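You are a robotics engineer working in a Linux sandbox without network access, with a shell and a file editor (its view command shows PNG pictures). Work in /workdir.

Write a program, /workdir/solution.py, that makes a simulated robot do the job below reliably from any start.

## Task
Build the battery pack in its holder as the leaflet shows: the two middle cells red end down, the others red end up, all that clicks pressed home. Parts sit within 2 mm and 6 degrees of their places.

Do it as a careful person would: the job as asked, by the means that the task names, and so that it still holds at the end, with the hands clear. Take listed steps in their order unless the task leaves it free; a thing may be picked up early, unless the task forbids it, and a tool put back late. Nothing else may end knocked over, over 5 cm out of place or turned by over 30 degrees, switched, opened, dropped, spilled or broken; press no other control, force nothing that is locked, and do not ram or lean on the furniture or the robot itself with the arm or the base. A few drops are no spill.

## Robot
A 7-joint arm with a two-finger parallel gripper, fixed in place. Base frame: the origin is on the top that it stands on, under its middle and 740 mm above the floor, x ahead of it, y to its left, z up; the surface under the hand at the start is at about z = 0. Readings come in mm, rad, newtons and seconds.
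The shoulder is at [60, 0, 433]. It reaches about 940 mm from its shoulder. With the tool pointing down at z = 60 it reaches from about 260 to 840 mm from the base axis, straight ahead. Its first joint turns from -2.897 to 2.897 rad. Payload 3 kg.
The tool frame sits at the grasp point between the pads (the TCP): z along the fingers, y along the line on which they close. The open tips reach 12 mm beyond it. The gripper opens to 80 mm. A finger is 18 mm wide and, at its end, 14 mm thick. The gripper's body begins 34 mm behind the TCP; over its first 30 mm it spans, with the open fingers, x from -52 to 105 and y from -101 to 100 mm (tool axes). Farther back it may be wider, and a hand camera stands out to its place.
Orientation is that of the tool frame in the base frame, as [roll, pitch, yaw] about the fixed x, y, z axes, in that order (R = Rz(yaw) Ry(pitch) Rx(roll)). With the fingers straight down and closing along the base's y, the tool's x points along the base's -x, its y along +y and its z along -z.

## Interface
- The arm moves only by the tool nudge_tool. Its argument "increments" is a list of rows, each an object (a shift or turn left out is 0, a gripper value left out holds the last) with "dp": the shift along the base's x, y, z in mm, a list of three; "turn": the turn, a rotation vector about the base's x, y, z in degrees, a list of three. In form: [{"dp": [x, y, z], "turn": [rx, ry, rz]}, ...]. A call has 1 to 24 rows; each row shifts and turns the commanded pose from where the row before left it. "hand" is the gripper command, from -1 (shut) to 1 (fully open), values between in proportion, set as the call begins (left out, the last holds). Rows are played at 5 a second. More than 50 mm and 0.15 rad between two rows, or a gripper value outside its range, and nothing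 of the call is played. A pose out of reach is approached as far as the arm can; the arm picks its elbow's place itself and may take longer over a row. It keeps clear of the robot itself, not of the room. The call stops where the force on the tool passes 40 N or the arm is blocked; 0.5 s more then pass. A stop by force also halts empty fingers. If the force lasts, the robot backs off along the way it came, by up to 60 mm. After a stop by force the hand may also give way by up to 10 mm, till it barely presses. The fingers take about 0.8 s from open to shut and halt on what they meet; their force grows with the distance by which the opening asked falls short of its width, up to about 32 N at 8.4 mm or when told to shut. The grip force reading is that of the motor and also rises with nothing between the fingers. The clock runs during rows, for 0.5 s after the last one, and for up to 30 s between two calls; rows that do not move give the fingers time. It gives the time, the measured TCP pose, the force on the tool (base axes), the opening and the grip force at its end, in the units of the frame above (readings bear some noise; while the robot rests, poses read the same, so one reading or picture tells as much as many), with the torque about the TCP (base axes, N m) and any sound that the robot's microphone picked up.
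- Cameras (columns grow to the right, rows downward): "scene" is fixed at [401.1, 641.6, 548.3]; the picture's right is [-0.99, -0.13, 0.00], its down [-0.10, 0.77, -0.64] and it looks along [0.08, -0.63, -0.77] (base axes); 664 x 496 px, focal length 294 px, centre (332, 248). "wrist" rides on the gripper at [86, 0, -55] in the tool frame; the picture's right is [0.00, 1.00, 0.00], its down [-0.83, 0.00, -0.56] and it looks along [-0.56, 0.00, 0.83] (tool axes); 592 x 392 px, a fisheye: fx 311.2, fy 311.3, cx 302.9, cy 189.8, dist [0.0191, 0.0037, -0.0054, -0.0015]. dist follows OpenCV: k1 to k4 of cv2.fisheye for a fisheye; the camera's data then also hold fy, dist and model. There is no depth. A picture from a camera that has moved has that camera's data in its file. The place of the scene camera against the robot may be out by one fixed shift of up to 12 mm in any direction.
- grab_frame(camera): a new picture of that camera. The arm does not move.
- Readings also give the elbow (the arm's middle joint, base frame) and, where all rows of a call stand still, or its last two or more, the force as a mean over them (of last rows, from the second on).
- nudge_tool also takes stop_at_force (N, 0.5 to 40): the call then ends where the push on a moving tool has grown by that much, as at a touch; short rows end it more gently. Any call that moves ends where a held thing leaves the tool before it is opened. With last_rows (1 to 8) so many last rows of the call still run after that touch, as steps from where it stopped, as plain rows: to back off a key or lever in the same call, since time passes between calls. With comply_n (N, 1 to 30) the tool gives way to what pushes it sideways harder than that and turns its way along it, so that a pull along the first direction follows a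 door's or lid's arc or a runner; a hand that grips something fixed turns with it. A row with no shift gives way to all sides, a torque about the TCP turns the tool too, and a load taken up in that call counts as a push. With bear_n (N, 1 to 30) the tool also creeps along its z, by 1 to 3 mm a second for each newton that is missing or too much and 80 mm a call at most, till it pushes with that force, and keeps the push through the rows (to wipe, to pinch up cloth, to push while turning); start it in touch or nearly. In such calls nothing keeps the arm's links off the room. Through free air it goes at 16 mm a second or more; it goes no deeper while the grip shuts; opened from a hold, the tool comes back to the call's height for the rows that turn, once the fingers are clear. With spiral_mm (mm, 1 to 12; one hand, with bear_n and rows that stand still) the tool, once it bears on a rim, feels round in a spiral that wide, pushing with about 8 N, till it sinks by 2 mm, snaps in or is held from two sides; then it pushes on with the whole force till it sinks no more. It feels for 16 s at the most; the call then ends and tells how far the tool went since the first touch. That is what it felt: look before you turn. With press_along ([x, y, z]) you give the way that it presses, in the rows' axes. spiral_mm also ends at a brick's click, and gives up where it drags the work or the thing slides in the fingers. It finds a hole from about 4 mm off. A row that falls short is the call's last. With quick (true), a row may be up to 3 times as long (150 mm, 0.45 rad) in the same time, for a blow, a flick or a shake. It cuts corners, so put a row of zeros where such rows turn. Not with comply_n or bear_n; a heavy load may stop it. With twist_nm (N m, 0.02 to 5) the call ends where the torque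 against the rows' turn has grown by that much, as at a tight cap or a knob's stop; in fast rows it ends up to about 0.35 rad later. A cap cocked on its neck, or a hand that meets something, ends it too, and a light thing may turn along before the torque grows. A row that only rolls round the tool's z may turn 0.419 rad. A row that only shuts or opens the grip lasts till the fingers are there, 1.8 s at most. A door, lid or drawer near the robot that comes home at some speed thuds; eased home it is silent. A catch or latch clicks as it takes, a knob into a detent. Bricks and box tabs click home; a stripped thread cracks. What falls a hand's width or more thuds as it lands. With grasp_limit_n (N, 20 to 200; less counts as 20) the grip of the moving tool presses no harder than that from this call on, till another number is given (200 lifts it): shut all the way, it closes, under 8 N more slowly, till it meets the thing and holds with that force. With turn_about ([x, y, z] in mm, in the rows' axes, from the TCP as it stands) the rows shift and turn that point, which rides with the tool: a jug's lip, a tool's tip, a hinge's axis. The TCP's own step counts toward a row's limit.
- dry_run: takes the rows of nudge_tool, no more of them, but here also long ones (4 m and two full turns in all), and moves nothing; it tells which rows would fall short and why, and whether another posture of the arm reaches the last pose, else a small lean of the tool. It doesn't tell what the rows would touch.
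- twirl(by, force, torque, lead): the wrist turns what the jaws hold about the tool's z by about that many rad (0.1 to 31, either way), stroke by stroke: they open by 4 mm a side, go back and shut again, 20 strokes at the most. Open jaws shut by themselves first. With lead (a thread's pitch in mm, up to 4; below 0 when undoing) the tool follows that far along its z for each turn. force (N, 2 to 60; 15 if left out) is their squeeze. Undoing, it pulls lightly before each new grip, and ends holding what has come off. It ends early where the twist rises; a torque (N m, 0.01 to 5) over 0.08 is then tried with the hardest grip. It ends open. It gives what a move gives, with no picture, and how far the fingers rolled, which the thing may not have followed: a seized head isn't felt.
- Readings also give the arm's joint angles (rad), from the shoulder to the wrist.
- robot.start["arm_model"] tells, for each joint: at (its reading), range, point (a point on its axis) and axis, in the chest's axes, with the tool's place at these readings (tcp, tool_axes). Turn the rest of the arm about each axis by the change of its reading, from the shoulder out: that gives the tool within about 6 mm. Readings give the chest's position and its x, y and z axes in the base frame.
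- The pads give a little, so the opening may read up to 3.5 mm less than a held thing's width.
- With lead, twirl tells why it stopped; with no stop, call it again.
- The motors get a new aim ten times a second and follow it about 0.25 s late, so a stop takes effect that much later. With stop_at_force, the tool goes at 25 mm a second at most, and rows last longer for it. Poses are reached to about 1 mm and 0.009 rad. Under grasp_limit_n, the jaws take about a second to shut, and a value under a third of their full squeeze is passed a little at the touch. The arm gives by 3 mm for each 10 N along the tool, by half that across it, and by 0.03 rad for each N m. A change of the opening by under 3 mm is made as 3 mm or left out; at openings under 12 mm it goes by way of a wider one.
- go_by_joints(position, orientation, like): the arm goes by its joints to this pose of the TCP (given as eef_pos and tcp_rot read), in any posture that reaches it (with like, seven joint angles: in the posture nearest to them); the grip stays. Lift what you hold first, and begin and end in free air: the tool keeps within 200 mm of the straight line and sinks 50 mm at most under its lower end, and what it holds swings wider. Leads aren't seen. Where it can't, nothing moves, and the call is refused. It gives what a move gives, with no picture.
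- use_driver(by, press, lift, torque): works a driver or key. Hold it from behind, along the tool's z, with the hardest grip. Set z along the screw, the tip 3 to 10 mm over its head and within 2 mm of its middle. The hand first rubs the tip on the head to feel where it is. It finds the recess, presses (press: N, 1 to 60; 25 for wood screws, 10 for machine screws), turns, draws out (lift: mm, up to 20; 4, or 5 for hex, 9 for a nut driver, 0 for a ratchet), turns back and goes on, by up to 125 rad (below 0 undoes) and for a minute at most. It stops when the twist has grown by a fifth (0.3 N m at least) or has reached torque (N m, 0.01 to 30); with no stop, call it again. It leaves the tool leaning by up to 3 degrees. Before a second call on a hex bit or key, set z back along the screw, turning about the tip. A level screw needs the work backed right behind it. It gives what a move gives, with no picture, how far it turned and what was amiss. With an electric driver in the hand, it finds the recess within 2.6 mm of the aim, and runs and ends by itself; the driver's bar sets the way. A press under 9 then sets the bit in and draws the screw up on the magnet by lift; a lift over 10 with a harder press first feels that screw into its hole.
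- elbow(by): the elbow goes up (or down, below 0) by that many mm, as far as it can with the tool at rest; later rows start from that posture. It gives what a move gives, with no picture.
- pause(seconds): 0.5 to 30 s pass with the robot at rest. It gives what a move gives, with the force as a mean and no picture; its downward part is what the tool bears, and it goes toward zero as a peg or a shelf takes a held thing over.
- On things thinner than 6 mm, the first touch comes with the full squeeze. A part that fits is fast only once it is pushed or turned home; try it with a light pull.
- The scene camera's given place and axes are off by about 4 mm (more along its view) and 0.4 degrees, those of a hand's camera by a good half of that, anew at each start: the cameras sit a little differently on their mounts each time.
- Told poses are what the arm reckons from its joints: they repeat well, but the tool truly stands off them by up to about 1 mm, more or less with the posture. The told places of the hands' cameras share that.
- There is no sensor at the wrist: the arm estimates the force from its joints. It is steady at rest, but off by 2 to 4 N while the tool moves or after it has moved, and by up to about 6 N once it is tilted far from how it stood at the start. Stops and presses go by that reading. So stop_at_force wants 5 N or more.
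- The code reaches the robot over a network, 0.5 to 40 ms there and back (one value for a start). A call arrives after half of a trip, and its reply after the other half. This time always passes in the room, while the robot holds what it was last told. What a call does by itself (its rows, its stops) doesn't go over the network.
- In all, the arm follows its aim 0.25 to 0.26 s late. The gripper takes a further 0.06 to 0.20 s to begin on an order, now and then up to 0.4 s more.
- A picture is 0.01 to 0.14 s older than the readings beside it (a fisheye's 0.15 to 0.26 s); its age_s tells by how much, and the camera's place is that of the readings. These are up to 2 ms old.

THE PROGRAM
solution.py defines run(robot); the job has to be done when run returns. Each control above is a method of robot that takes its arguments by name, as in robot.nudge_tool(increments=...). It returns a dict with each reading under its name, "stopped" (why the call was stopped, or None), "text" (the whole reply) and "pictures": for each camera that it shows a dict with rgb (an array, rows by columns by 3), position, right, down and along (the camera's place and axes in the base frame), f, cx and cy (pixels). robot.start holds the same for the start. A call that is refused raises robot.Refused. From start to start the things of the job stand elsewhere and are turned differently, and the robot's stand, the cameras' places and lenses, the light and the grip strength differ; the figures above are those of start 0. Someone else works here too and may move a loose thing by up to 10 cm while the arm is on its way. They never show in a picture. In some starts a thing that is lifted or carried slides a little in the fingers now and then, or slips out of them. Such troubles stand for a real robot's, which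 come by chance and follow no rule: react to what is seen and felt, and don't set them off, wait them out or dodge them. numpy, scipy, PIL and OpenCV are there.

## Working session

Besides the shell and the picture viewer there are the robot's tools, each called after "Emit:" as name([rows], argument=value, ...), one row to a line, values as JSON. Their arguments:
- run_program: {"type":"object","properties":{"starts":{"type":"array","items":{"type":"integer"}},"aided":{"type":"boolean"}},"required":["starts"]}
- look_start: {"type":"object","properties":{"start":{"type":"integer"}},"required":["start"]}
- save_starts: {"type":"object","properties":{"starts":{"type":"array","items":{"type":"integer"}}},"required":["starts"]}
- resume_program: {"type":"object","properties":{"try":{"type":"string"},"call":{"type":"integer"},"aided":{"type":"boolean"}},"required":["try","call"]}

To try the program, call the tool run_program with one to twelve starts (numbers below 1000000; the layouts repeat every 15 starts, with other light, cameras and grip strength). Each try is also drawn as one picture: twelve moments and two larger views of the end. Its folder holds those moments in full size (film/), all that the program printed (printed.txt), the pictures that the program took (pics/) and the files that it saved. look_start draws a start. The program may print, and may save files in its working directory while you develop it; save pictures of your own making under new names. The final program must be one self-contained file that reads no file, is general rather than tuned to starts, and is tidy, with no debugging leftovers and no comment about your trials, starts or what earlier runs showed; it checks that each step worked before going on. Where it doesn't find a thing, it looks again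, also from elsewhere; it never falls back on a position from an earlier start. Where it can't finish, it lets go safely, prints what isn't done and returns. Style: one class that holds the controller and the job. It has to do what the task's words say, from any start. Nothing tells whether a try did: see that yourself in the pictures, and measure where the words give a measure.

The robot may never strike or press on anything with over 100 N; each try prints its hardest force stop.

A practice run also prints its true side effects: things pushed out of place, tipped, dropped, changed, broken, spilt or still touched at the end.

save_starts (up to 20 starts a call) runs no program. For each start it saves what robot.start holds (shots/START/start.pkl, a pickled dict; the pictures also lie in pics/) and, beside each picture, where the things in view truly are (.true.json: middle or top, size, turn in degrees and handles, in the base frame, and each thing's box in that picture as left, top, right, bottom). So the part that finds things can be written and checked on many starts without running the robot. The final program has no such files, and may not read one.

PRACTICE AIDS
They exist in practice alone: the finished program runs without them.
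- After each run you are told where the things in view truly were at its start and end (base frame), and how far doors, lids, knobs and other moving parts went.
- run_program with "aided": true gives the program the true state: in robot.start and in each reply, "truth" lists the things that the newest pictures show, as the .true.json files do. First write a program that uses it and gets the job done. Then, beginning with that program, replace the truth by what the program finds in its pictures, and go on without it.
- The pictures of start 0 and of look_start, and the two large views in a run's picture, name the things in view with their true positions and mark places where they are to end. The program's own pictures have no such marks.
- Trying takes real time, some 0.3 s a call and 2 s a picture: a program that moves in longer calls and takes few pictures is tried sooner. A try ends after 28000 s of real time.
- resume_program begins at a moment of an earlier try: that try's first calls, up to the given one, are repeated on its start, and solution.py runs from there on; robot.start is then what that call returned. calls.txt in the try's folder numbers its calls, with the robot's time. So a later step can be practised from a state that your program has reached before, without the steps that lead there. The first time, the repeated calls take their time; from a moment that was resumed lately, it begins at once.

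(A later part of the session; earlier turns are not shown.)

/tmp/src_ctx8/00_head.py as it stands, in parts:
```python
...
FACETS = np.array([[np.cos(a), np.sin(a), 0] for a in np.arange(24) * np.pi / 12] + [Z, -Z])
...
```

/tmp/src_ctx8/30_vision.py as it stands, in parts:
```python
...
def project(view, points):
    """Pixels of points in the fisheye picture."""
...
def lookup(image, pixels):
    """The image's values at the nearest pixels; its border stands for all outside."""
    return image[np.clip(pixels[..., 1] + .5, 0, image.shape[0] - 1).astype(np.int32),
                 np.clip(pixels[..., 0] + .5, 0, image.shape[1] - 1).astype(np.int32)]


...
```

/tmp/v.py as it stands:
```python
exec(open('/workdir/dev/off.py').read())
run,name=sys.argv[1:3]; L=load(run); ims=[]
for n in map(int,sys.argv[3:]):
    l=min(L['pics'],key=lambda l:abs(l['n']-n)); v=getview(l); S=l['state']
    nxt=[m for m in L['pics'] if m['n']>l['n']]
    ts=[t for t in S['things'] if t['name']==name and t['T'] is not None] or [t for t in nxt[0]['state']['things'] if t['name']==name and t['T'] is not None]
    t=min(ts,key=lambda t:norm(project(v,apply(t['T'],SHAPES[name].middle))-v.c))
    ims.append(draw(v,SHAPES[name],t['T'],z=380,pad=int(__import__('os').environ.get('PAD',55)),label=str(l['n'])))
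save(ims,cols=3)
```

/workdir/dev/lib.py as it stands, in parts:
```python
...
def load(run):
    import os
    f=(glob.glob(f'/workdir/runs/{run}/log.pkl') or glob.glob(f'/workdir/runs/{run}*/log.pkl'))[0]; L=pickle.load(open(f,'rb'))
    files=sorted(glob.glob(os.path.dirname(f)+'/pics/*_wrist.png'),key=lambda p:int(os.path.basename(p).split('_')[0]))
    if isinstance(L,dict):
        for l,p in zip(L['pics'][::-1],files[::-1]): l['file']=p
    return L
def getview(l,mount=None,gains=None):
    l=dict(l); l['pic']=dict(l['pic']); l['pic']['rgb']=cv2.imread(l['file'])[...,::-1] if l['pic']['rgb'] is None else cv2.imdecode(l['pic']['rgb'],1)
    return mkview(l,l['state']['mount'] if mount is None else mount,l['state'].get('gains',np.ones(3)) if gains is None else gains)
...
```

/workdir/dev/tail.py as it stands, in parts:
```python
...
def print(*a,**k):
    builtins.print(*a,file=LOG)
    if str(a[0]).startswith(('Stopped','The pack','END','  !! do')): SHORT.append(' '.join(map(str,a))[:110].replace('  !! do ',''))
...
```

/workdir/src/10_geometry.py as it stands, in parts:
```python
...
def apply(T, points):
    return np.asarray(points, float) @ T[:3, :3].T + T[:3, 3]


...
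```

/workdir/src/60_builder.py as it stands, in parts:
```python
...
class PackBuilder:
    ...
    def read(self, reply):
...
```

```bash
cd /workdir; cat src/30_vision.py
```

```text
# ---------------------------------------------------------------- vision

def hue_table():
    """For every tint, how well it passes for each colour; the last column is for 'unknown'."""
    tints = (grid(range(80), range(64), range(16)) + .5) * [.04, .04, .2] + [-1.7, -1.6, 2.4]
    table = np.zeros((len(tints), len(HUES) + 1), "f")
    for k, strokes in enumerate(HUES.values()):
        for a, b, c, d, width, dark, bright in strokes:
            offset, line = tints[:, :2] - [a, b], np.array([c - a, d - b])
            off = norm(offset - np.clip(offset @ line / (line @ line), 0, 1)[:, None] * line, axis=1) / width
            beyond = np.maximum(np.maximum(dark - tints[:, 2], tints[:, 2] - bright) + .1, 0) / .2
            table[:, k] = np.maximum(table[:, k], 1 / (1 + off ** 4 + beyond ** 4))
    return table


LIKENESS = hue_table()


def make_view(picture, mount, gains, hand):
    """A wrist picture, with the corrections of the camera's mount and colours, and the hand as it stood."""
    told = hand[1] @ pose(np.c_[Y, np.cross(SIGHT, Y), SIGHT], CAMERA)
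    clear = np.pad(np.ones(np.subtract(picture["rgb"].shape[:2], 6), bool), 3)
    view = SimpleNamespace(told=told, T=told @ mount, rgb=picture["rgb"], clear=clear, hand=hand, layers={},
                           f=np.array([picture["f"], picture["fy"]], "f"), dist=[float(k) for k in picture["dist"]],
                           c=np.array([picture["cx"], picture["cy"]], "f"))
    recolour(view, gains)
    return view


def recolour(view, gains):
    """Scales a view's red, green and blue, and finds each pixel's tint."""
    view.rgb = (view.rgb * gains).astype("f")
    red, green, blue = cv2.split(np.log(cv2.GaussianBlur(view.rgb, (0, 0), .7) + 12))
    a, b, v = (np.clip(x, 0, n - 1).astype(np.int32) for x, n in (
        ((red - green + 1.7) / .04, 80), ((blue - green + 1.6) / .04, 64), (((red + green + blue) / 3 - 2.4) / .2, 16)))
    view.tint = (a * 64 + b) * 16 + v


def project(view, points):
    """Pixels of points in the fisheye picture."""
    d = (points - view.T[:3, 3].astype(points.dtype)) @ view.T[:3, :3].astype(points.dtype)
    r = np.hypot(d[..., 0], d[..., 1]) + 1e-6
    t = np.minimum(np.arctan2(r, d[..., 2]), 1.3)
    s, (a, b, c, e) = t * t, view.dist
    return d[..., :2] * (t * (1 + s * (a + s * (b + s * (c + s * e)))) / r)[..., None] * view.f + view.c


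def rays_of(view, pixels):
    """Unit rays, in the base frame, through pixels."""
    m = (pixels - view.c) / view.f
    r, (a, b, c, e) = norm(m, axis=-1, keepdims=True) + 1e-9, view.dist
    t = r
    for _ in range(3):
        t = r / (1 + t ** 2 * (a + t ** 2 * (b + t ** 2 * (c + t ** 2 * e))))
    return np.concatenate([m / r * np.sin(t), np.cos(t)], -1) @ view.T[:3, :3].T


def lookup(image, pixels):
    """The image's values at the nearest pixels; its border stands for all outside."""
    return image[np.clip(pixels[..., 1] + .5, 0, image.shape[0] - 1).astype(np.int32),
                 np.clip(pixels[..., 0] + .5, 0, image.shape[1] - 1).astype(np.int32)]


def model_edges(shape, T, view, others):
    """The edges of a shape that show in a view, with the colours expected on their two sides."""
    eye = apply(inv(T), view.T[:3, 3])
    points = [shape.rims]
    for i, (x, y, w, h, r, z0, z1) in enumerate(shape.size):
        heights = np.arange(z0 + shape.step / 2, z1, shape.step)
        if z1 - z0 > 2:
            corners = np.array([x, y]) + grid([-1, 1], [-1, 1]) * [w / 2 - r, h / 2 - r]
            back = eye[:2] - corners
            towards, spread = np.arctan2(back[:, 1], back[:, 0]), np.arccos(np.minimum(r / norm(back, axis=1), 1))
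            for sign in (-1, 1):
                n = np.c_[np.cos(towards + sign * spread), np.sin(towards + sign * spread)]
                k = (n * (corners - [x, y])).sum(1).argmax()
                points.append([[*(corners[k] + r * n[k]), z, 0, 0, 1, i] for z in heights])
    local = np.vstack([p for p in points if len(p)])
    where, along = apply(T, local[:, :3]), local[:, 3:6] @ T[:3, :3].T
    pixel = project(view, where)
    tangent = project(view, where + .5 * along) - pixel
    reach = norm(where - view.T[:3, 3], axis=1)
    keep = lookup(view.clear, pixel) & (norm(tangent, axis=1) > 40 / reach)
    local, where, pixel, tangent, reach = (a[keep] for a in (local, where, pixel, unit(tangent), reach))
    normal = tangent[:, ::-1] * [1, -1]
    offset = normal * np.clip(.35 * view.f[0] / reach, .3, 1)[:, None]
    rays = rays_of(view, np.vstack([pixel - offset, pixel + offset]))
    depth, slab, facet = (a.reshape(2, -1) for a in cast(shape, T, view.T[:3, 3], rays))
    colour = np.where(np.isfinite(depth), shape.colour[slab], -1)
    slack = np.where(local[:, 5] > 0, 3 / (norm(np.cross(rays[:len(local)], T[:3, 2]), axis=1) + .05), 2.2)
    keep = (abs(depth - reach).min(0) < slack) & (depth.min(0) > reach - slack)
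    for other, at in others + [view.hand]:
        behind, slab, _ = (a.reshape(2, -1) for a in cast(other, at, view.T[:3, 3], rays))
        keep &= behind.min(0) > reach - 3
        colour = np.where(behind < depth, other.colour[slab], colour)
    far = np.minimum(depth, 1e4)
    crease = (abs(far[0] - far[1]) > 4) | ((FACETS[facet[0]] * FACETS[facet[1]]).sum(1) < .5)
    plain = colour[0] == colour[1]
    keep &= ~plain | crease
    return SimpleNamespace(local=local[keep], where=where[keep], pixel=pixel[keep], normal=normal[keep],
                           colour=colour[:, keep], plain=plain[keep])


def find_edges(shape, T, view, others, span):
    """Model edges with the picture's edge strength up to span pixels to either side of each."""
    e = model_edges(shape, T, view, others)
    if len(e.pixel) < 8:
        return None
    offsets = np.arange(-span - 2, span + 2.1, .5)
    line = e.pixel[:, None] + offsets[:, None] * e.normal[:, None]
    aside = (e.normal[:, ::-1] * [1, -1])[:, None]
    profile = sum(cv2.remap(view.rgb, (line + k * aside).astype("f"), None, cv2.INTER_CUBIC,
                            borderMode=cv2.BORDER_REPLICATE) for k in (-1, 0, 1)) / 3
    slope = profile[:, 5:-3] + profile[:, 6:-2] - profile[:, 3:-5] - profile[:, 2:-6]
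    slope /= 2 * np.sqrt(profile[:, 4:-4].max(2, keepdims=True).clip(0) / 128 + .1)
    e.offsets, e.slope = offsets[4:-4], norm(slope - .4 * slope.mean(2, keepdims=True), axis=2)
    e.strength = e.slope / (e.slope + 14)
    tint = lookup(view.tint, line)
    first, second = (LIKENESS[tint, c[:, None]] for c in e.colour)
    change = (first[:, :-8] - first[:, 8:] + second[:, 8:] - second[:, :-8]) / (e.colour >= 0).sum(0)[:, None]
    e.strength *= np.where(e.plain[:, None], 1, np.clip(.55 + change, .15, 1))
    peak = np.zeros(e.slope.shape, bool)
    peak[:, 1:-1] = (e.slope[:, 1:-1] >= e.slope[:, :-2]) & (e.slope[:, 1:-1] > e.slope[:, 2:])
    e.strength *= peak & lookup(view.clear, line[:, 4:-4])
    before, after = np.roll(e.slope, 1, 1), np.roll(e.slope, -1, 1)
    e.place = e.offsets + .25 * np.clip((after - before) / (2 * e.slope - before - after + 1e-6), -1, 1)
    e.gain = np.stack([((project(view, e.where + .1 * a) - e.pixel) * e.normal).sum(1) * 10 for a in (X, Y, Z)], 1)
    return e


def match_edges(e, expected, spread):
    """For each model edge, the offset of the likeliest picture edge and the weight to give it."""
    liking = e.strength * np.exp(-.5 * ((e.place - expected[:, None]) / spread) ** 2)
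    rows, best = np.arange(len(liking)), liking.argmax(1)
    return e.place[rows, best], liking[rows, best] * e.strength[rows, best] * np.where(e.plain, .2, 1)


def search_edges(terms, weight, wanted, span):
    """The step that lays most model edges on picture edges, by a shrinking random search within the prior."""
    rng, spread, best = np.random.default_rng(0), np.linalg.cholesky(inv(weight)), np.array([wanted, 0 * wanted])
    for shrink in np.geomspace(1.3, .1, 6):
        steps = np.vstack([best, best[np.arange(600) % len(best)] + rng.normal(size=(600, len(wanted))) @ spread.T * shrink])
        score = -.5 * ((steps - wanted) @ weight * (steps - wanted)).sum(1)
        for e, J in terms:
            soft = grey_dilation(e.strength, structure=-np.linspace(-.8, .8, 2 * int(2 + span * shrink / 3) + 1)[None] ** 2)
            columns = np.clip((steps @ J.T + span) * 2 + .5, 0, 4 * span).astype(int)
            score += soft[np.arange(len(J)), columns] @ np.where(e.plain, .4, 1) * min(1, 200 / len(J))
        best = steps[np.argsort(-score)[:int(4 + 20 * shrink)]]
    return best[0]


def solve_edges(terms, weight, wanted, span):
    """Least squares over (edges, Jacobian) terms and a prior, while the matches are narrowed down."""
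    x = search_edges(terms, weight, wanted, span) if span > 6 else np.zeros(len(weight))
    for spread in np.geomspace(np.clip(span / 2, 1, 3), np.clip(span / 6, .7, 1.5), 5):
        H, b = weight, weight @ wanted
        for e, J in terms:
            offset, w = match_edges(e, J @ x, spread)
            w = w * 2 / spread ** 2 * min(1, 150 / len(w))
            H, b = H + J.T @ (J * w[:, None]), b + J.T @ (w * offset)
        x = np.linalg.solve(H, b)
    return x


def fit(shape, T, views, others, prior, sigma, spans=(6, 4, 3), axes=np.eye(3), pivot=None):
    """The pose near T whose edges best match the views, given a prior pose and its spreads along and about axes."""
    scaled = np.kron(np.eye(2), axes) / np.r_[sigma[:3], np.radians(sigma[3:])]
    pivot = shape.middle if pivot is None else pivot
    for span in spans:
        about = apply(T, pivot)
        edges = [find_edges(shape, T, view, others, span) for view in views]
        terms = [(e, np.hstack([e.gain, np.cross(e.where - about, e.gain)])) for e in edges if e]
        wanted = np.r_[apply(prior, pivot) - about, rotvec(prior[:3, :3] @ T[:3, :3].T)]
        T = nudged(T, solve_edges(terms, scaled @ scaled.T, wanted, span), about)
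    return T


def edge_support(shape, T, views, others):
    """The share of a shape's expected edges that the views show."""
    found, expected = 0, 3
    for e in filter(None, (find_edges(shape, T, view, others, 2) for view in views)):
        weight = np.where(e.plain, .2, 1)
        found += weight @ np.minimum(e.strength * np.exp(-.5 * e.place ** 2) / .5, 1).max(1)
        expected += weight.sum()
    return found / expected


def backdrop(view, others):
    """The depth and colour that the known things give each block of 3 x 3 pixels."""
    pixels = grid(np.arange(1, view.rgb.shape[0] + 1, 3), np.arange(1, view.rgb.shape[1] + 1, 3))[:, ::-1]
    depth, colour = np.full(len(pixels), 1e4), np.full(len(pixels), -1)
    for shape, T in others + [view.hand]:
        key = id(shape), T.tobytes(), view.T.tobytes()
        if key not in view.layers:
            if view.layers.get("for") is not view.T:
                view.layers = {"for": view.T, "rays": rays_of(view, pixels)}
            reach, slab, _ = cast(shape, T, view.T[:3, 3], view.layers["rays"])
            hit = np.flatnonzero(np.isfinite(reach))
            view.layers[key] = hit, reach[hit], shape.colour[slab[hit]]
        hit, reach, paint = view.layers[key]
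        nearer = reach < depth[hit]
        depth[hit[nearer]], colour[hit[nearer]] = reach[nearer], paint[nearer]
    rows = len(range(1, view.rgb.shape[0] + 1, 3))
    depth, colour = (a.reshape(rows, -1).repeat(3, 0).repeat(3, 1)[:view.rgb.shape[0], :view.rgb.shape[1]]
                     for a in (depth.astype("f"), colour))
    return SimpleNamespace(view=view, depth=np.where(view.clear, cv2.erode(depth, np.ones((3, 3))), 0), colour=colour,
                           explained=cv2.dilate(LIKENESS[view.tint, colour], np.ones((3, 3))))


def template(shape, direction):
    """Sample points of a shape seen from a direction: a group for each colour and one just outside it."""
    if direction not in shape.templates:
        way, halo, n = unit(np.array(direction, float)), 3 + .08 * shape.radius, 64
        across = unit(np.cross(way, [.6, .8, .01]))
        eye, ticks = shape.middle + 400 * way, np.linspace(-1, 1, n) * (shape.radius + halo)
        rays = unit(shape.middle + grid(ticks, ticks) @ [across, np.cross(way, across)] - eye)
        depth, slab, _ = cast(shape, np.eye(4), eye, rays)
        gap, nearest = distance_transform_edt(np.isinf(depth).reshape(n, n), ticks[1] - ticks[0], return_indices=True)
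        gap, nearest = gap.ravel(), (nearest[0] * n + nearest[1]).ravel()
        points, colour = eye + rays * depth[nearest, None], shape.colour[slab[nearest]]
        groups = [np.flatnonzero((gap == 0) & (colour == c)) for c in np.unique(shape.colour)]
        weight = np.sqrt([len(g) * (len(g) > 3) for g in groups]) + 1e-6
        groups.append(np.flatnonzero((gap > .3 * halo) & (gap < halo)))
        picks = np.array([g[(np.arange(40) * .618 % 1 * len(g)).astype(int)] if len(g) else np.zeros(40, int)
                          for g in groups])
        shape.templates[direction] = (np.nan_to_num(points[picks]).astype("f"), colour[picks],
                                      np.r_[.6 * weight / weight.sum(), .4])
    return shape.templates[direction]


def agreement(shape, R, middles, backdrops):
    """For many poses of a shape (turns R, middles), how well its colours match the views, from 0 to 1."""
    total, count = np.zeros(len(R)), np.full(len(R), 1e-3)
    for back in backdrops:
        view = back.view
        to_eye = view.T[:3, 3] - middles
        rows = np.flatnonzero((abs(project(view, middles) - view.c) < view.c + 15).all(1))
        if not len(rows):
            continue
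        directions, which = np.unique(np.rint(3 * unit(np.einsum("hij,hi->hj", R[rows], to_eye[rows]))).astype(int),
                                      axis=0, return_inverse=True)
        points, colour, weight = (np.array(a)[which] for a in zip(*(template(shape, tuple(d)) for d in directions)))
        points = ((points - shape.middle.astype("f")) @ R[rows, None].transpose(0, 1, 3, 2).astype("f")
                  + middles[rows, None, None].astype("f"))
        pixel = project(view, points)
        at = lookup(np.arange(view.tint.size, dtype=np.int32).reshape(view.tint.shape), pixel)
        seen = (back.depth.take(at) > norm(points - view.T[:3, 3].astype("f"), axis=-1) - 8).astype("f")
        like = LIKENESS[view.tint.take(at), colour]
        taken = back.colour.take(at) == colour
        like[:, -1] = 1 - like[:, -1]
        seen[:, -1] *= ~taken[:, -1]
        like[:, :-1] *= 1 - .4 * taken[:, :-1]
        share = ((like * seen).sum(2) + .5) / (seen.sum(2) + 1)
        shown = (np.average(seen.mean(2)[:, :-1], 1, weight[:, :-1])) ** 2
        closeness, weight = (300 / norm(to_eye[rows], axis=1)) ** 2, weight * (seen.mean(2) + .1) ** .5
        total[rows] += closeness * shown * np.exp((weight * np.log(share)).sum(1) / weight.sum(1))
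        count[rows] += closeness * (shown + .03)
    return total / count


def anneal(shape, T, backdrops, spread, rng):
    """The best colour match that a shrinking random search finds around T, and its score."""
    R, middles = T[None, :3, :3], apply(T, shape.middle)[None]
    for shrink in np.geomspace(1, .15, 7):
        parent = np.arange(160) % len(R)
        step = rng.normal(size=(160, 6)) * spread * shrink * (np.arange(160) >= len(R))[:, None]
        R, middles = Rotation.from_rotvec(np.radians(step[:, 3:])).as_matrix() @ R[parent], middles[parent] + step[:, :3]
        score = agreement(shape, R, middles, backdrops)
        best = np.argsort(-score)[:10]
        R, middles = R[best], middles[best]
    return pose(R[0], middles[0] - R[0] @ shape.middle), score.max()


def candidates(shape, rests, places, backdrops, count):
    """The likeliest distinct poses of a shape that lies, in one of its rests, at or just over one of the places."""
    marked = np.zeros(len(places))
    middles = places + Z * (4 - bottom(shape, pose(rests[0], -rests[0] @ shape.middle)))
    for back in backdrops:
        own = LIKENESS[:, np.unique(shape.colour)].max(1) * (1 - LIKENESS[:, 0])
        size = int(shape.radius * .5) + 3
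        density = cv2.blur(own[back.view.tint] * (1 - back.explained) * back.view.clear, (size, size))
        marked += lookup(density * back.view.clear, project(back.view, middles)) > .17
    yaws = np.arange(0, 360, 24)
    turns = np.array([turn(Z, yaw) @ R for R in rests for yaw in (yaws[:1] if is_round(shape, R) else yaws)])
    heights = -(np.einsum("hj,pj->hp", turns[:, 2], shape.skin - shape.middle)).min(1)
    place, which, lift = grid(np.flatnonzero(marked >= min(2, len(backdrops))), range(len(turns)), (0, 12)).astype(int).T
    R, middles = turns[which], places[place] + np.outer(heights[which] + lift, Z)
    score = np.concatenate([agreement(shape, R[i:i + 3000], middles[i:i + 3000], backdrops)
                            for i in range(0, len(R), 3000)] + [[]])
    found = []
    while len(found) < count and score.max(initial=0) > .3:
        k = score.argmax()
        found.append(pose(R[k], middles[k] - R[k] @ shape.middle))
        score[norm(middles - middles[k], axis=1) < max(.9 * np.sort(shape.high - shape.low)[1], 14)] = 0
    return found


def find_leaflet(holder, views):
    """The pose behind the holder in which the leaflet's lower edges best part it from the green of the bench."""
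    poses = np.array([holder @ pose(turn(Z, yaw) @ turn(X, -29), (x, y, 2 - holder[2, 3]))
                      for x, y, yaw in grid(range(-240, 241, 8), range(150, 331, 6), range(-20, 21, 2))])
    score = 0
    for side in SIDES:
        points = np.vstack([grid([-210 - 8 * side, 210 + 8 * side], [0], range(10, 130, 12)),
                            grid(range(-190, 191, 20), [0], [-8 * side])])
        points = (points @ poses[:, :3, :3].transpose(0, 2, 1) + poses[:, None, :3, 3]).astype("f")
        score += side * sum(lookup(LIKENESS[view.tint, 0] * view.clear, project(view, points)).mean(1) for view in views)
    return poses[score.argmax()]


def calibrate(shape, T, views):
    """The camera's true place on the hand, and the pose of a thing that stands on the bench, from many views of it."""
    T, mount = shifted(level(shape, T), -Z * T[2, 3]), np.eye(4)
    alone = [fit(shape, T, [view], [], T, [6, 6, 2, .2, .2, 1.5], (20, 8, 3)) for view in views]
    slack = np.array([(T - P)[:3, 3] for P in alone])
    for span in (4, 4, 3, 3):
        terms = []
        for j, view in enumerate(views):
            view.T = shifted(view.told @ mount, slack[j])
            e = find_edges(shape, T, view, [], span)
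            if e:
                J = np.zeros((len(e.gain), 12 + slack.size))
                J[:, :6] = -np.hstack([e.gain @ view.T[:3, :3], np.cross(e.where - view.T[:3, 3], e.gain) @ view.T[:3, :3]])
                J[:, 6:12] = np.hstack([e.gain, np.cross(e.where - T[:3, 3], e.gain)])
                J[:, 12 + 3 * j:15 + 3 * j] = -e.gain
                terms.append((e, J))
        sigma = np.r_[[2.5] * 3, [.004] * 3, 10, 10, 1, .002, .002, 1, [.5] * slack.size]
        wanted = np.r_[-mount[:3, 3], -rotvec(mount[:3, :3]), 0, 0, -T[2, 3], np.cross(T[:3, 2], Z), -slack.ravel()]
        x = solve_edges(terms, np.diag(sigma ** -2), wanted, span)
        mount = mount @ pose(Rotation.from_rotvec(x[3:6]).as_matrix(), x[:3])
        T, slack = nudged(T, x[6:12], T[:3, 3]), slack + x[12:].reshape(-1, 3)
    for view in views:
        view.T = view.told @ mount
    return mount, T


def quality(shape, T, backdrops, others):
    """How well both the colours and the edges bear a pose out, from 0 to 1."""
    colours = agreement(shape, T[None, :3, :3], apply(T, shape.middle)[None], backdrops)[0]
    return colours * edge_support(shape, T, [back.view for back in backdrops], others)


def facing(mark, T, view):
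    """How squarely a view faces a mark."""
    return unit(apply(inv(T), view.T[:3, 3]) - mark.rows.mean((0, 1))) @ mark.axis


def contrast(mark, T, views):
    """How strongly the views show a pattern at the place of a mark."""
    total = 0
    for view in views:
        profile = np.log(lookup(view.rgb, project(view, apply(T, mark.rows))).mean((1, 2)) + 10)
        total += (profile[2:] - profile[:-2]).std() * (facing(mark, T, view) > .3)
    return total


def nearest_views(backdrops, point, count):
    """Those that show a point best."""
    def cost(back):
        reach = norm(point - back.view.T[:3, 3])
        pixel = project(back.view, point)
        return reach + .3 * norm(pixel - back.view.c) + 1e4 * (lookup(back.depth, pixel) < reach - 40)
    return [back for back in sorted(backdrops, key=cost)[:count] if cost(back) < 1e4]


def refine(shape, guesses, backdrops, others, rng, rests=None, leaning=False):
    """Fits a shape around rough poses, each also turned by quarters: (quality, pose), the best first."""
    def judged(T, near, tilt):
        T = fit(shape, T, [back.view for back in near], others, T, [5, 5, 5, tilt + .1, tilt + .1, 10], (5, 3))
        doubt = .003 * tilt + .06 * max(overlap(shape, T, others) - 4, 0)
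        return quality(shape, T, near, others) - doubt, T, near, tilt

    rough, results, reach = [], [], 2 + shape.radius / 10
    for T in guesses:
        near, flat = nearest_views(backdrops, apply(T, shape.middle), 3), level(shape, T)
        for start, tilt in [(flat, 0), (T, 12)][:1 + leaning]:
            if len(guesses) == 1:
                results.append(judged(start, near, tilt))
            for P in variants(shape, start, [flat] + (rests or [])):
                spread = [reach, reach, 4, tilt, tilt, 0 if is_round(shape, P) else 12]
                rough.append((*anneal(shape, P, near, spread, rng), near, tilt))
    rough.sort(key=lambda r: -r[1])
    results += [judged(T, near, tilt) for T, score, near, tilt in rough[:20 if rests else 12] if score > .75 * rough[0][1]]
    results += [judged(shifted(T, -Z * bottom(shape, T)), near, tilt)
                for _, T, near, tilt in results if not tilt and not -3 < bottom(shape, T) < 5]
    if results and shape.radius > 35:   # rows of bores also match one pitch further on
        _, T, near, tilt = max(results, key=lambda result: result[0])
        results += [judged(T @ pose(p=X * PITCH * side), near, tilt) for side in SIDES]
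    return sorted((result[:2] for result in results), key=lambda result: -result[0])
```

```bash
cd /workdir; cat > /tmp/g.py <<'E'
import pickle,sys,glob
for d in sys.argv[1:]:
    L=pickle.load(open(d+'/log.pkl','rb'))
    C=L['calls']; out=[]
    for i,(n,name,k,r) in enumerate(C):
        if name=='nudge_tool' and abs(k.get('hand',0)+0.68)<.011:
            out.append(' | '.join('%d %s w %.1f f %.1f%s'%(m,nm[:3],q['gripper_width'],q['gripper_force'],' S' if q['stopped'] else '') for m,nm,kk,q in C[i:i+5] if nm!='grab_frame'))
    print(d); print('\n'.join('   '+o for o in out[:4]))
E
python /tmp/g.py runs/033_start* runs/029_start*; PAD=40 timeout 100 python /tmp/v.py 033_start84 cap 1221 1224 1229 1245 1248 1254 1365 1368 1396
```

```text
runs/033_start75
   970 nud w 14.2 f 5.6 | 971 pau w 14.2 f 5.4 | 972 nud w 14.2 f 5.2 | 973 go_ w 14.2 f 5.2 | 974 go_ w 14.2 f 5.6
runs/033_start76
   1100 nud w 13.9 f 5.0 | 1101 pau w 13.9 f 5.2 | 1102 nud w 13.9 f 4.8 | 1103 go_ w 13.9 f 5.1 | 1104 go_ w 13.9 f 5.2
runs/033_start78
   1137 nud w 13.7 f 6.1 | 1138 pau w 13.7 f 6.3 | 1139 nud w 13.7 f 6.0 | 1140 go_ w 13.7 f 6.4 | 1141 go_ w 13.7 f 6.0
runs/033_start80
   1237 nud w 10.3 f 35.5 S | 1238 pau w 10.1 f 36.2 | 1239 nud w 10.1 f 36.1 | 1240 go_ w 10.1 f 36.0 | 1241 go_ w 10.1 f 36.1
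runs/033_start81
   1174 nud w 12.4 f 0.1 S | 1175 pau w 14.0 f 4.9 | 1176 nud w 14.0 f 5.3 | 1177 go_ w 14.0 f 4.8 | 1178 go_ w 14.0 f 4.8
runs/033_start82
   1134 nud w 14.2 f 4.5 | 1135 pau w 14.2 f 5.0 | 1136 nud w 14.2 f 5.3 | 1137 go_ w 14.2 f 3.9 | 1138 go_ w 14.2 f 4.8
runs/033_start83

runs/033_start84
   1233 nud w 9.6 f 30.4 S | 1234 pau w 13.0 f 5.4 | 1235 nud w 17.4 f 0.1 S | 1236 nud w 13.0 f 0.0 | 1237 go_ w 13.0 f 0.0
   1258 nud w 13.0 f 0.1 S | 1259 pau w 13.9 f 3.9 | 1260 nud w 13.0 f 0.0 S | 1261 nud w 13.0 f 0.1 | 1262 go_ w 13.0 f 0.1
   1282 nud w 13.0 f 0.1 S | 1283 pau w 13.9 f 4.9 | 1284 nud w 13.9 f 5.1 | 1285 go_ w 13.9 f 5.1 | 1286 go_ w 13.9 f 5.4
   1347 nud w 14.6 f 14.9 | 1348 pau w 14.6 f 14.7 | 1349 nud w 14.6 f 14.9 | 1350 go_ w 14.6 f 14.7 | 1351 go_ w 14.6 f 14.3
runs/033_start85
   1024 nud w 14.2 f 5.1 | 1025 pau w 14.2 f 5.2 | 1026 nud w 14.2 f 4.5 | 1027 go_ w 14.2 f 5.2 | 1028 go_ w 14.2 f 4.8
runs/033_start86
   1084 nud w 14.1 f 6.6 | 1085 pau w 14.1 f 6.9 | 1086 nud w 14.1 f 7.0 | 1087 go_ w 14.1 f 6.1 | 1088 go_ w 14.1 f 6.1
runs/033_start87
   1071 nud w 13.8 f 6.4 | 1072 pau w 13.8 f 6.9 | 1073 nud w 13.8 f 7.0 | 1074 go_ w 13.8 f 6.8 | 1075 go_ w 13.8 f 6.8
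   1097 nud w 14.3 f 5.2 | 1098 pau w 14.3 f 4.7 | 1099 nud w 14.3 f 4.8 | 1100 go_ w 14.3 f 4.6 | 1101 go_ w 14.3 f 4.7
runs/033_start88
   1112 nud w 13.8 f 5.6 | 1113 pau w 13.8 f 5.8 | 1114 nud w 13.8 f 5.5 | 1115 go_ w 13.8 f 5.4 | 1116 go_ w 13.8 f 5.7
runs/029_start60
   1252 nud w 13.7 f 5.3 | 1253 pau w 13.7 f 5.6 | 1254 nud w 13.7 f 5.2 | 1255 go_ w 13.7 f 5.2 | 1256 go_ w 13.7 f 5.0
runs/029_start61
   1091 nud w 14.3 f 4.7 | 1092 pau w 14.3 f 4.5 | 1093 nud w 14.3 f 5.0 | 1094 go_ w 14.3 f 5.2 | 1095 go_ w 14.3 f 5.2
runs/029_start62
   1115 nud w 14.3 f 5.3 | 1116 pau w 14.3 f 4.5 | 1117 nud w 15.0 f 0.3 | 1118 go_ w 14.1 f 6.0 | 1119 go_ w 14.1 f 6.1
runs/029_start63
   1302 nud w 10.6 f 26.0 S | 1303 pau w 10.6 f 26.1 | 1304 nud w 10.6 f 25.4 | 1305 go_ w 10.6 f 26.5 | 1306 go_ w 10.6 f 25.7
runs/029_start64
   1010 nud w 10.2 f 34.1 S | 1011 pau w 10.2 f 34.5 | 1012 nud w 10.2 f 34.0 | 1013 go_ w 10.2 f 34.5 | 1014 go_ w 10.3 f 35.0
   1036 nud w 13.7 f 5.4 | 1037 pau w 13.7 f 6.2 | 1038 nud w 13.7 f 6.1 | 1039 go_ w 13.7 f 6.1 | 1040 go_ w 13.7 f 5.9
runs/029_start65
   1172 nud w 14.3 f 4.6 | 1173 pau w 14.3 f 4.7 | 1174 nud w 14.3 f 5.3 | 1175 go_ w 14.3 f 4.2 | 1176 go_ w 14.3 f 4.8
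runs/029_start66

runs/029_start67
   1662 nud w 14.1 f 5.3 | 1663 pau w 14.1 f 5.0 | 1664 nud w 14.1 f 5.7 | 1665 go_ w 14.1 f 5.7 | 1666 go_ w 14.1 f 5.2
runs/029_start68
   1069 nud w 10.5 f 29.8 S | 1070 pau w 10.2 f 30.3 | 1071 nud w 10.2 f 29.7 | 1072 go_ w 10.2 f 29.8 | 1073 go_ w 10.2 f 30.1
runs/029_start69

runs/029_start72
   1216 nud w 9.2 f 44.9 S | 1217 pau w 13.8 f 5.9 | 1218 nud w 13.8 f 6.0 | 1219 go_ w 13.8 f 5.6 | 1220 go_ w 13.8 f 5.3
   1242 nud w 13.2 f 7.4 | 1243 pau w 13.2 f 8.4 | 1244 nud w 13.2 f 8.1 | 1245 go_ w 13.2 f 7.8 | 1246 go_ w 13.2 f 8.6
runs/029_start74
   1028 nud w 14.1 f 3.4 | 1029 pau w 14.1 f 3.3 | 1030 nud w 14.1 f 3.4 | 1031 go_ w 14.1 f 3.7 | 1032 go_ w 14.1 f 3.3
   1054 nud w 14.4 f 4.2 | 1055 pau w 14.4 f 3.5 | 1056 nud w 14.4 f 4.3 | 1057 go_ w 14.4 f 4.0 | 1058 go_ w 14.4 f 3.8
```

View /tmp/a.png

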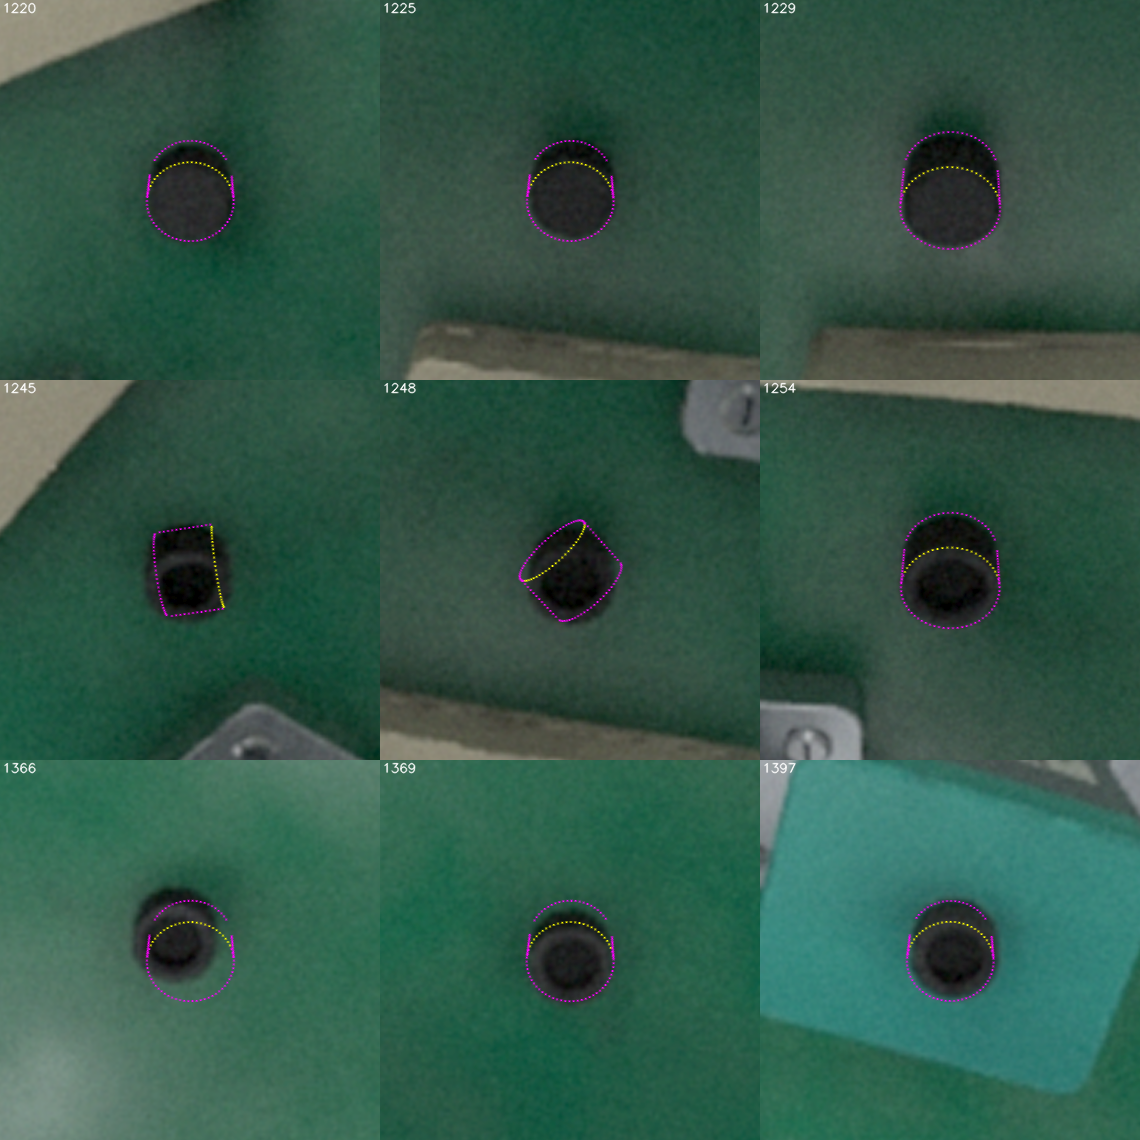

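```bash
cd /workdir; cat dev/off.py; cat > dev/drops.py <<'E'
exec(open('/workdir/dev/off.py').read())
import re,glob,pickle
for d in sorted(sum([glob.glob('/workdir/runs/%s_start*'%r) for r in sys.argv[1:]],[])):
    L=pickle.load(open(d+'/log.pkl','rb')); H=[t['T'] for t in L['end']['things'] if t['name']=='holder'][0]
    if H is None: continue
    txt=open(d+'/log.txt').read().split('\n'); C={n:(name,k,r) for n,name,k,r in L['calls']}
    for i,l in enumerate(txt):
        m=re.match(r'  !! do the (.*) slipped',l)
        if not m: continue
        n=None
        for b in txt[i-1:i-5:-1]:
            q=re.match(r'\s+(\d+) (nudge|go_by|pause)',b)
            if q: n=int(q[1]); break
        if n is None: continue
        p=np.array(C[n][2]['eef_pos']); p0=np.array(C[max(k for k in C if k<n)][2]['eef_pos']); c=None
        for b in txt[i:i+12]:
            q=re.match(r'  (search|locate)@\d+ %s c=\[(.*?)\] up=\[(.*?)\].*?(tilt \d+)?( \[\d+s\])? *$'%m[1],b)
            if q: c=np.array(q[2].split(),float); tl=q[4]; break
        h=lambda p:apply(inv(H),p).round().astype(int)
        print(d[-11:],m[1][:9].ljust(9),C[n][0][:5],h(p0),h(p),'->',None if c is None else (h(c).tolist(),int(norm((c-p)[:2])),tl))
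E
timeout 300 python dev/drops.py 028 029 033
```

```text
exec(open('/workdir/dev/lib.py').read())
SURV={0:'020',1:'020',2:'020',5:'020',6:'020',13:'020',3:'021',4:'021',7:'021',8:'021',9:'021',10:'022',11:'022',14:'022'}
ALL=['%s_start%d'%(r,s) for s,r in SURV.items()]+['023_start%d'%s for s in (27,17,19,29)]
def restore(b,S):
    for t,d in zip(b.things,S['things']): vars(t).update(d)
    b.gains=S.get('gains',np.ones(3)); b.mount,b.bench=S['mount'],S['bench']; b.aim=S.get('aim',b.aim); b.held=b.things[S['held'][0]] if S['held'] else None
def builder(L,key=None):
    b=PackBuilder(SimpleNamespace(start=L['start']))
    if key is None:
        ks=[k for k in L['states'] if k[1] in('locate','end')]; key=min(ks)
    restore(b,pickle.loads(L['states'][key]))
    for n,name,k,r in L['calls']:
        if n<=key[0] and name!='grab_frame': b.read(r)
    return b
def layout(s): return builder(load('%s_start%d/'%(SURV[s],s)+'../%s_start%d'%(SURV[s],s)))
def layout(s): return builder(load('%s_start%d'%(SURV[s],s) if s!=12 else '023_start27'))
def ptext(t,r):
    if not r: return 'NONE'
    P=t.T@r.G; return 'w%.0f g%.0f %s tilt %.0f cam %+.0f'%(r.width,r.gap,r.G[:3,3].round(0),np.degrees(np.arccos(np.clip(-P[2,2],-1,1))),np.degrees(np.arcsin(P[2,0])))
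028_start47 lower spa nudge [332 -65  18] [333 -64  44] -> ([338, -61, 11], 5, 'tilt 0')
028_start47 cell      nudge [-202  196   68] [-202  196   93] -> ([-203, 197, 33], 1, 'tilt 0')
028_start49 cell      go_by [-94 113 190] [-38   9 191] -> ([-97, 14, 10], 59, 'tilt 90')
028_start50 cell      nudge [-214  182   57] [-213  183   82] -> ([-213, 181, 33], 1, 'tilt 0')
028_start53 wide bus  nudge [85 74 18] [84 74 42] -> ([84, 74, 8], 0, 'tilt 0')
028_start55 sleeve    go_by [262 139  74] [263 139 189] -> ([213, 144, 37], 49, 'tilt 180')
028_start56 lower spa go_by [ 110 -119   60] [ 0  1 65] -> ([-1, -4, 28], 5, 'tilt 6')
028_start56 cell      go_by [ 129 -127   90] [ 87 -99  98] -> ([82, -148, 9], 48, 'tilt 90')
029_start60 foot      go_by [ 199 -143  120] [ 19 -23 119] -> ([55, -94, 5], 79, None)
029_start60 foot      go_by [182 -84  58] [182 -84  90] -> ([159, -58, 4], 35, 'tilt 0')
029_start60 cell      nudge [-237  199   68] [-236  198   92] -> ([-237, 198, 33], 0, 'tilt 0')
029_start60 insulatin go_by [-261  -82   53] [-261  -82   89] -> ([-267, -83, 18], 5, 'tilt 0')
029_start62 lower spa nudge [332 -65  18] [333 -64  44] -> ([337, -61, 10], 5, 'tilt 0')
029_start62 sleeve    go_by [ 213 -151  120] [ 145 -161  122] -> ([75, -136, 28], 74, 'tilt 90')
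029_start63 foot      go_by [142   0  60] [47 -5 59] -> ([58, -2, 19], 11, 'tilt 17')
029_start63 cell      nudge [ 127 -143   57] [ 127 -142   81] -> ([127, -142, 33], 0, 'tilt 180')
029_start63 cell      go_by [-126  228  190] [-59  63 190] -> ([-60, 69, 34], 5, 'tilt 0')
029_start63 upper spa go_by [ 375 -138  120] [ 212 -136  117] -> ([219, -142, 8], 9, 'tilt 0')
029_start63 sleeve    go_by [ 144 -160   97] [ 140 -165  188] -> ([141, -167, 31], 1, 'tilt 0')
029_start64 foot      go_by [ 116 -132  121] [ -1   1 120] -> ([26, -31, 3], 42, 'tilt 0')
029_start67 lower spa go_by [191 -63  44] [192 -64  91] -> ([192, -64, 10], 0, 'tilt 0')
029_start68 cell      go_by [159 192 191] [137 129 192] -> ([150, 160, 33], 33, 'tilt 0')
029_start72 cell      go_by [ 274 -139  170] [ 317 -155  185] -> ([322, -131, 9], 24, 'tilt 90')
029_start72 cell      go_by [ 299 -118   49] [ 300 -118   49] -> ([305, -139, 10], 21, 'tilt 90')
029_start72 cell      go_by [ -43 -127   81] [ -47 -127  170] -> ([-51, -131, 33], 5, 'tilt 0')
029_start72 cell      go_by [-199  -63  117] [ -61 -134  119] -> ([-78, -131, 32], 16, 'tilt 0')
029_start72 wide bus  go_by [ 337 -160   42] [ 337 -160  120] -> ([337, -159, 8], 1, 'tilt 0')
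029_start72 fuse      go_by [  8 144 120] [  2 137 119] -> ([109, 139, 7], 107, 'tilt 90')
033_start78 foot      go_by [121 -91  60] [ 75 -63  60] -> ([75, -63, 11], 0, 'tilt 9')
033_start78 lid       go_by [193  91  49] [192  91  49] -> ([193, 90, 15], 1, None)
033_start80 cell      nudge [ 94 145  68] [ 95 145  93] -> ([95, 146, 33], 0, 'tilt 0')
033_start80 sleeve    go_by [193  64  90] [183  62 167] -> ([196, -3, 27], 66, 'tilt 90')
033_start80 lid       go_by [ 176 -112   47] [ 175 -112   47] -> ([176, -112, 15], 1, None)
033_start83 foot      go_by [277 -38  89] [247 -26  85] -> ([256, -31, 5], 11, 'tilt 0')
033_start83 cell      nudge [147 155  58] [147 154  82] -> ([145, 154, 33], 1, 'tilt 0')
033_start83 sleeve    nudge [207 -60  53] [206 -61  78] -> ([208, -72, 28], 11, 'tilt 90')
033_start83 sleeve    go_by [ 159 -144  230] [ 158 -138  230] -> None
033_start84 foot      go_by [ 288 -168  120] [  3  -5 120] -> ([11, -17, 22], 14, 'tilt 0')
033_start84 cell      go_by [ 310 -118   80] [ 299 -107   78] -> ([343, -94, 10], 45, 'tilt 90')
033_start84 cell      go_by [ 288 -159  190] [ 252 -156  191] -> ([256, -156, 33], 4, 'tilt 180')
033_start84 cell      nudge [-241    3   57] [-241    2   81] -> ([-240, 2, 32], 1, 'tilt 0')
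033_start84 fuse      go_by [ 278 -166  150] [ 146 -153  150] -> ([151, -142, 3], 11, 'tilt 90')
033_start84 cap       nudge [-90  81  16] [-90  81  30] -> ([-90, 58, 5], 22, 'tilt 180')
033_start84 cap       nudge [-89  58  15] [-90  58  35] -> ([-91, 57, 5], 1, 'tilt 180')
033_start84 cap       nudge [ 12   1 137] [ 13   2 149] -> ([9, -6, 124], 8, 'tilt 156')
```

```bash
cd /workdir; cat dev/ed.py; cat dev/sim.py; cat dev/make.py; cat > /tmp/r.py <<'E'
exec(open('/workdir/dev/off.py').read())
L=load('033_start84')
for n in 1220,1225,1229,1254,1281,1397,1457:
    l=min(L['pics'],key=lambda l:abs(l['n']-n)); v=getview(l)
    nxt=[m for m in L['pics'] if m['n']>l['n']][0]
    T=[t['T'] for t in nxt['state']['things'] if t['name']=='cap'][0] if n not in(1229,1254,1281) else [t['T'] for t in l['state']['things'] if t['name']=='cap'][0]
    rows=np.arange(1,8.6,.5)[:,None,None]*FACETS[:24]+Z*10.7
    print(l['n'],lookup(v.rgb,project(v,apply(T,rows))).mean((1,2)).round().astype(int))
E
timeout 100 python /tmp/r.py
```

```text
import glob,re
def sub(old,new,count=1):
    hits=[f for f in glob.glob('/workdir/src/*.py') if old in open(f).read()]
    assert len(hits)==1,(old,hits)
    s=open(hits[0]).read(); assert count==0 or s.count(old)==count,(old,s.count(old)); open(hits[0],'w').write(s.replace(old,new))
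def redef(name,new):
    """replace a whole def (function or method)"""
    for f in glob.glob('/workdir/src/*.py'):
        s=open(f).read(); m=re.search(r'^( *)def %s\(.*\n(?:(?:\1 +.*)?\n)*'%name,s,re.M)
        if m and len(m.group(1))==len(new.lstrip('\n'))-len(new.lstrip('\n').lstrip(' ')) or (m and not new.strip()):
            tail=len(m.group(0))-len(m.group(0).rstrip('\n'))
            open(f,'w').write(s[:m.start()]+(new.strip('\n')+'\n'*tail if new.strip() else '')+s[m.end():]); return
    raise SystemExit('no def '+name)
"""sim.py N.. : planning-only run of the whole job; N<15 surveyed layouts, else random ones"""
exec(open('/workdir/dev/off.py').read())
class Sim(PackBuilder):
    log=[]; n=0
    def note(s,*a): pass
    def call(s,control,**k):
        s.n+=1; q=s.q; T=s.cmd; op=s.opening
        if control=='go_by_joints':
            path=np.linspace(q,k['like'],20); q=np.array(k['like']); T=forward(s.arm,q[None])[0][0]; P=forward(s.arm,path)[0]
            r=s.room(P,10.).min()
            if r<4 and s.held is None or not s.arm_clear(path,-10).all(): s.log.append('TIGHT(%.0f,%d)'%(r,s.arm_clear(path).all()))
        elif control=='nudge_tool':
            for row in k['increments']:
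                T=nudged(T,np.r_[row['dp'],np.radians(row.get('turn',[0,0,0]))],T[:3,3])
            (q,),ok=inverse(s.arm,T[None],q)
            if not ok[0]: s.log.append('SHORT%s%s'%(T[:3,3].round(),q.round(2) if VERB else ''))
            if 'hand' in k: op=max((k['hand']+1)*40,s.want); s.want=0
        s.cmd=T; s.read({'joint angles':q,'gripper_width':op,'tcp_rot':Rotation.from_matrix(T[:3,:3]).as_euler('xyz'),'eef_pos':T[:3,3],'stopped':None,'ft_force':[0,0,0],'gripper_force':5})
    def look(s): return SimpleNamespace(T=s.tcp@pose(np.c_[Y,np.cross(SIGHT,Y),SIGHT],CAMERA))
    def locate(s,t):
        c=apply(t.T,t.shape.middle); s.views=s.look_twice(c) if LOOK else []
        if any(norm(v.T[:3,3]-c)>240 for v in s.views): s.log.append('FAR(%s)'%t.name)
    def inspect(s,t): pass
    def survey(s,*a): pass
    def check_hold(s,v): return 0
    def line_up(s,task,seat): return seat@inv(s.held.in_hand)
    def sink(s,task,goal): s.slide(shifted(goal,Z*task.early)); return True
    def press(s,*a): PackBuilder.press(s,*a); return 0
    def grip(s,o,**k):
        if s.plan and o<s.plan.width-2.5: s.want=s.plan.width; s.plan=None
        return PackBuilder.grip(s,o,**k)
    def pick(s,t,p):
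        s.plan=p; PackBuilder.pick(s,t,p); s.lifts+=1
        if VERB: print('  pick',t.name,t.origin[:3,3].round(),ptext(SimpleNamespace(T=t.origin),p),'->',p.place[:3,3].round(),p.place[2,:3].round())
    def put_down(s,place):
        t=s.held; PackBuilder.put_down(s,place); t.T=shifted(place,-Z*bottom(t.shape,place)) if place is not t.origin else place; s.log.append(t.name.replace(' ','_')[:8])
    def persist(s,action,*a):
        try: return action(*a)
        except RuntimeError as e: s.log.append('!!'+str(e)); s.fail=True; s.failed=pickle.dumps(dict(things=[{k:v for k,v in vars(t).items() if k!='shape'} for t in s.things],mount=s.mount,bench=s.bench,held=[]))
        s.held=None; s.slide(shifted(s.aim,Z*100))
        if a:
            t=s.choose(a[0]); t.T,t.loose=s.holder.T@a[0].seat,False
fit=lambda shape,T,*a,**k:T
quality=lambda *a:1; backdrop=lambda *a:None
LOOK='look' in sys.argv; VERB='v' in sys.argv
def scatter(b,rng):
    H=b.holder.T; placed=[t for t in b.things if t.name in('plinth','holder','leaflet','bin')]
    def put(t,R,z=0,on=None):
        for _ in range(3000):
            p=apply(H,[rng.uniform(-410,410),rng.uniform(-190,200),0])*[1,1,0] if on is None else on.T[:3,3]*[1,1,0]+rng.uniform(-1,1,3)*(on.shape.high-on.shape.low)*[.4,.4,0]
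            Q=turn(Z,rng.uniform(0,360) if t.name not in('rack','tray') else rng.uniform(-25,25)+180*rng.integers(2))
            Q=(H[:3,:3]@Q if t.name in('rack','tray') else Q)@R; T=pose(Q,p-Q@t.shape.middle); T=shifted(T,-Z*bottom(t.shape,T)); pts=apply(T,t.shape.skin)
            if not 190<norm(p)<(900 if t.name not in('rack','tray') else 830) or (pts[:,0]<160).any() and (abs(pts[:,1]-42)<180).any(): continue
            if on is not None:
                for z in range(0,90):
                    if overlap(t.shape,shifted(T,Z*z),[(on.shape,on.T)])<.3: break
                T=shifted(T,Z*z); pts=pts+Z*z
            if all(u is on or cKDTree(apply(u.T,u.shape.skin)[:,:2]).query(pts[:,:2])[0].min()>(14 if u.name!='plinth' else 2) and distance(u.shape,apply(inv(u.T),pts)).min()>1 for u in placed):
                t.T=T; placed.append(t); return
        raise SystemExit('no place '+t.name)
    rack,tray=b.named('rack')[0],b.named('tray')[0]; put(rack,np.eye(3)); put(tray,np.eye(3))
    b.named('insulating plate')[0].T=tray.T@pose(p=(-59.5,0,16)); holes=rng.permutation(6)
    for i,t in enumerate(b.named('cell')):
        if rng.random()<.25: t.T=rack.T@pose(p=((holes[i]%3-1)*48,26*(-1)**(holes[i]//3),4))
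        else: put(t,np.eye(3))
    for name in ('sleeve','lid','foot','upper spacer','lower spacer','wide bus plate','narrow bus plate','indicator','cap','board','fuse'):
        on=None
        if name=='fuse' and rng.random()<.4: on=b.named(rng.choice(['holder','holder','foot','tray','rack']))[0]
        put(b.named(name)[0],RESTS[name][0],on=on)
def make(n):
    s=n if n<15 else [0,1,2,5,13,6][n%6]
    a=layout(s); b=Sim(a.robot); b.robot.Refused=KeyError; b.things,b.holder,b.leaflet,b.bench=a.things,a.holder,a.leaflet,a.bench
    b.read(a.reply); b.aim=b.cmd=b.tcp; b.log=[]; b.want=0; b.plan=None; b.lifts=0; b.fail=False
    if n>=15: scatter(b,np.random.default_rng(n))
    for t in b.loose():
        f=level(t.shape,t.T)
        if angle(f,t.T)<3.5: t.T=shifted(f,Z*(b.bench-bottom(t.shape,f))) if bottom(t.shape,f)<3.2 else f
    for t in b.things:
        if t.T is None: t.T=shifted(b.named('fuse')[0].T@pose(p=b.named('fuse')[0].shape.middle),0*Z); t.T=pose(p=t.T[:3,3]*[1,1,0])
    return b
if __name__=='__main__' and sys.argv[0].endswith('sim.py'):
  for n in [int(a) for a in sys.argv[1:] if a.isdigit()]:

    t0=time.time(); b=make(n); b.persist(b.uncover)
    for task in STEPS: b.persist(b.do,task)
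    if b.fail: open('/tmp/fail%d.pkl'%n,'wb').write(b.failed)
    print(n,'lifts',b.lifts,'%.0fs'%(time.time()-t0),' '.join(b.log),flush=True)
"""make.py [final] | [code=...] [verbose=1] [from=RUN:CALL:METHOD]"""
import glob,sys,pickle,base64
src=''.join(open(f).read() for f in sorted(glob.glob('/workdir/src/*.py')))
if sys.argv[1:]!=['final']:
    cfg=dict(a.split('=',1) for a in sys.argv[1:])
    if 'code' in cfg and cfg['code'].endswith('.py'): cfg['code']=open(cfg['code']).read()
    if 'from' in cfg:
        r,n,m=cfg.pop('from').split(':'); cfg['call']=int(n)
        L=pickle.load(open(glob.glob(f'/workdir/runs/{r}*/log.pkl')[0],'rb')); cfg['state']=base64.b64encode(pickle.dumps(L['end']) if m=='end' else L['states'][int(n),m]).decode()
    src+='\nCFG=%r\n'%cfg+open('/workdir/dev/tail.py').read()
open('/workdir/solution.py','w').write(src); compile(src,'s','exec')
1220 [21 21 21 21 21 21 21 22 22 22 20 20 18 17 17 18]
1225 [17 17 16 16 17 17 16 16 17 17 16 15 15 18 22 26]
1229 [19 19 19 19 19 19 20 19 19 19 18 17 17 21 29 33]
1254 [ 7  7  5  5  5  4  4  5  7 11 15 19 20 20 23 23]
1278 [ 4  4  4  4  3  3  3  5  8 11 16 18 19 18 19 22]
1397 [12 12 12 12 11  9  9 10 15 20 24 25 26 30 37 44]
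1457 [ 3  3  4  4  4  4  4  5  9 13 16 17 20 27 34 45]
```

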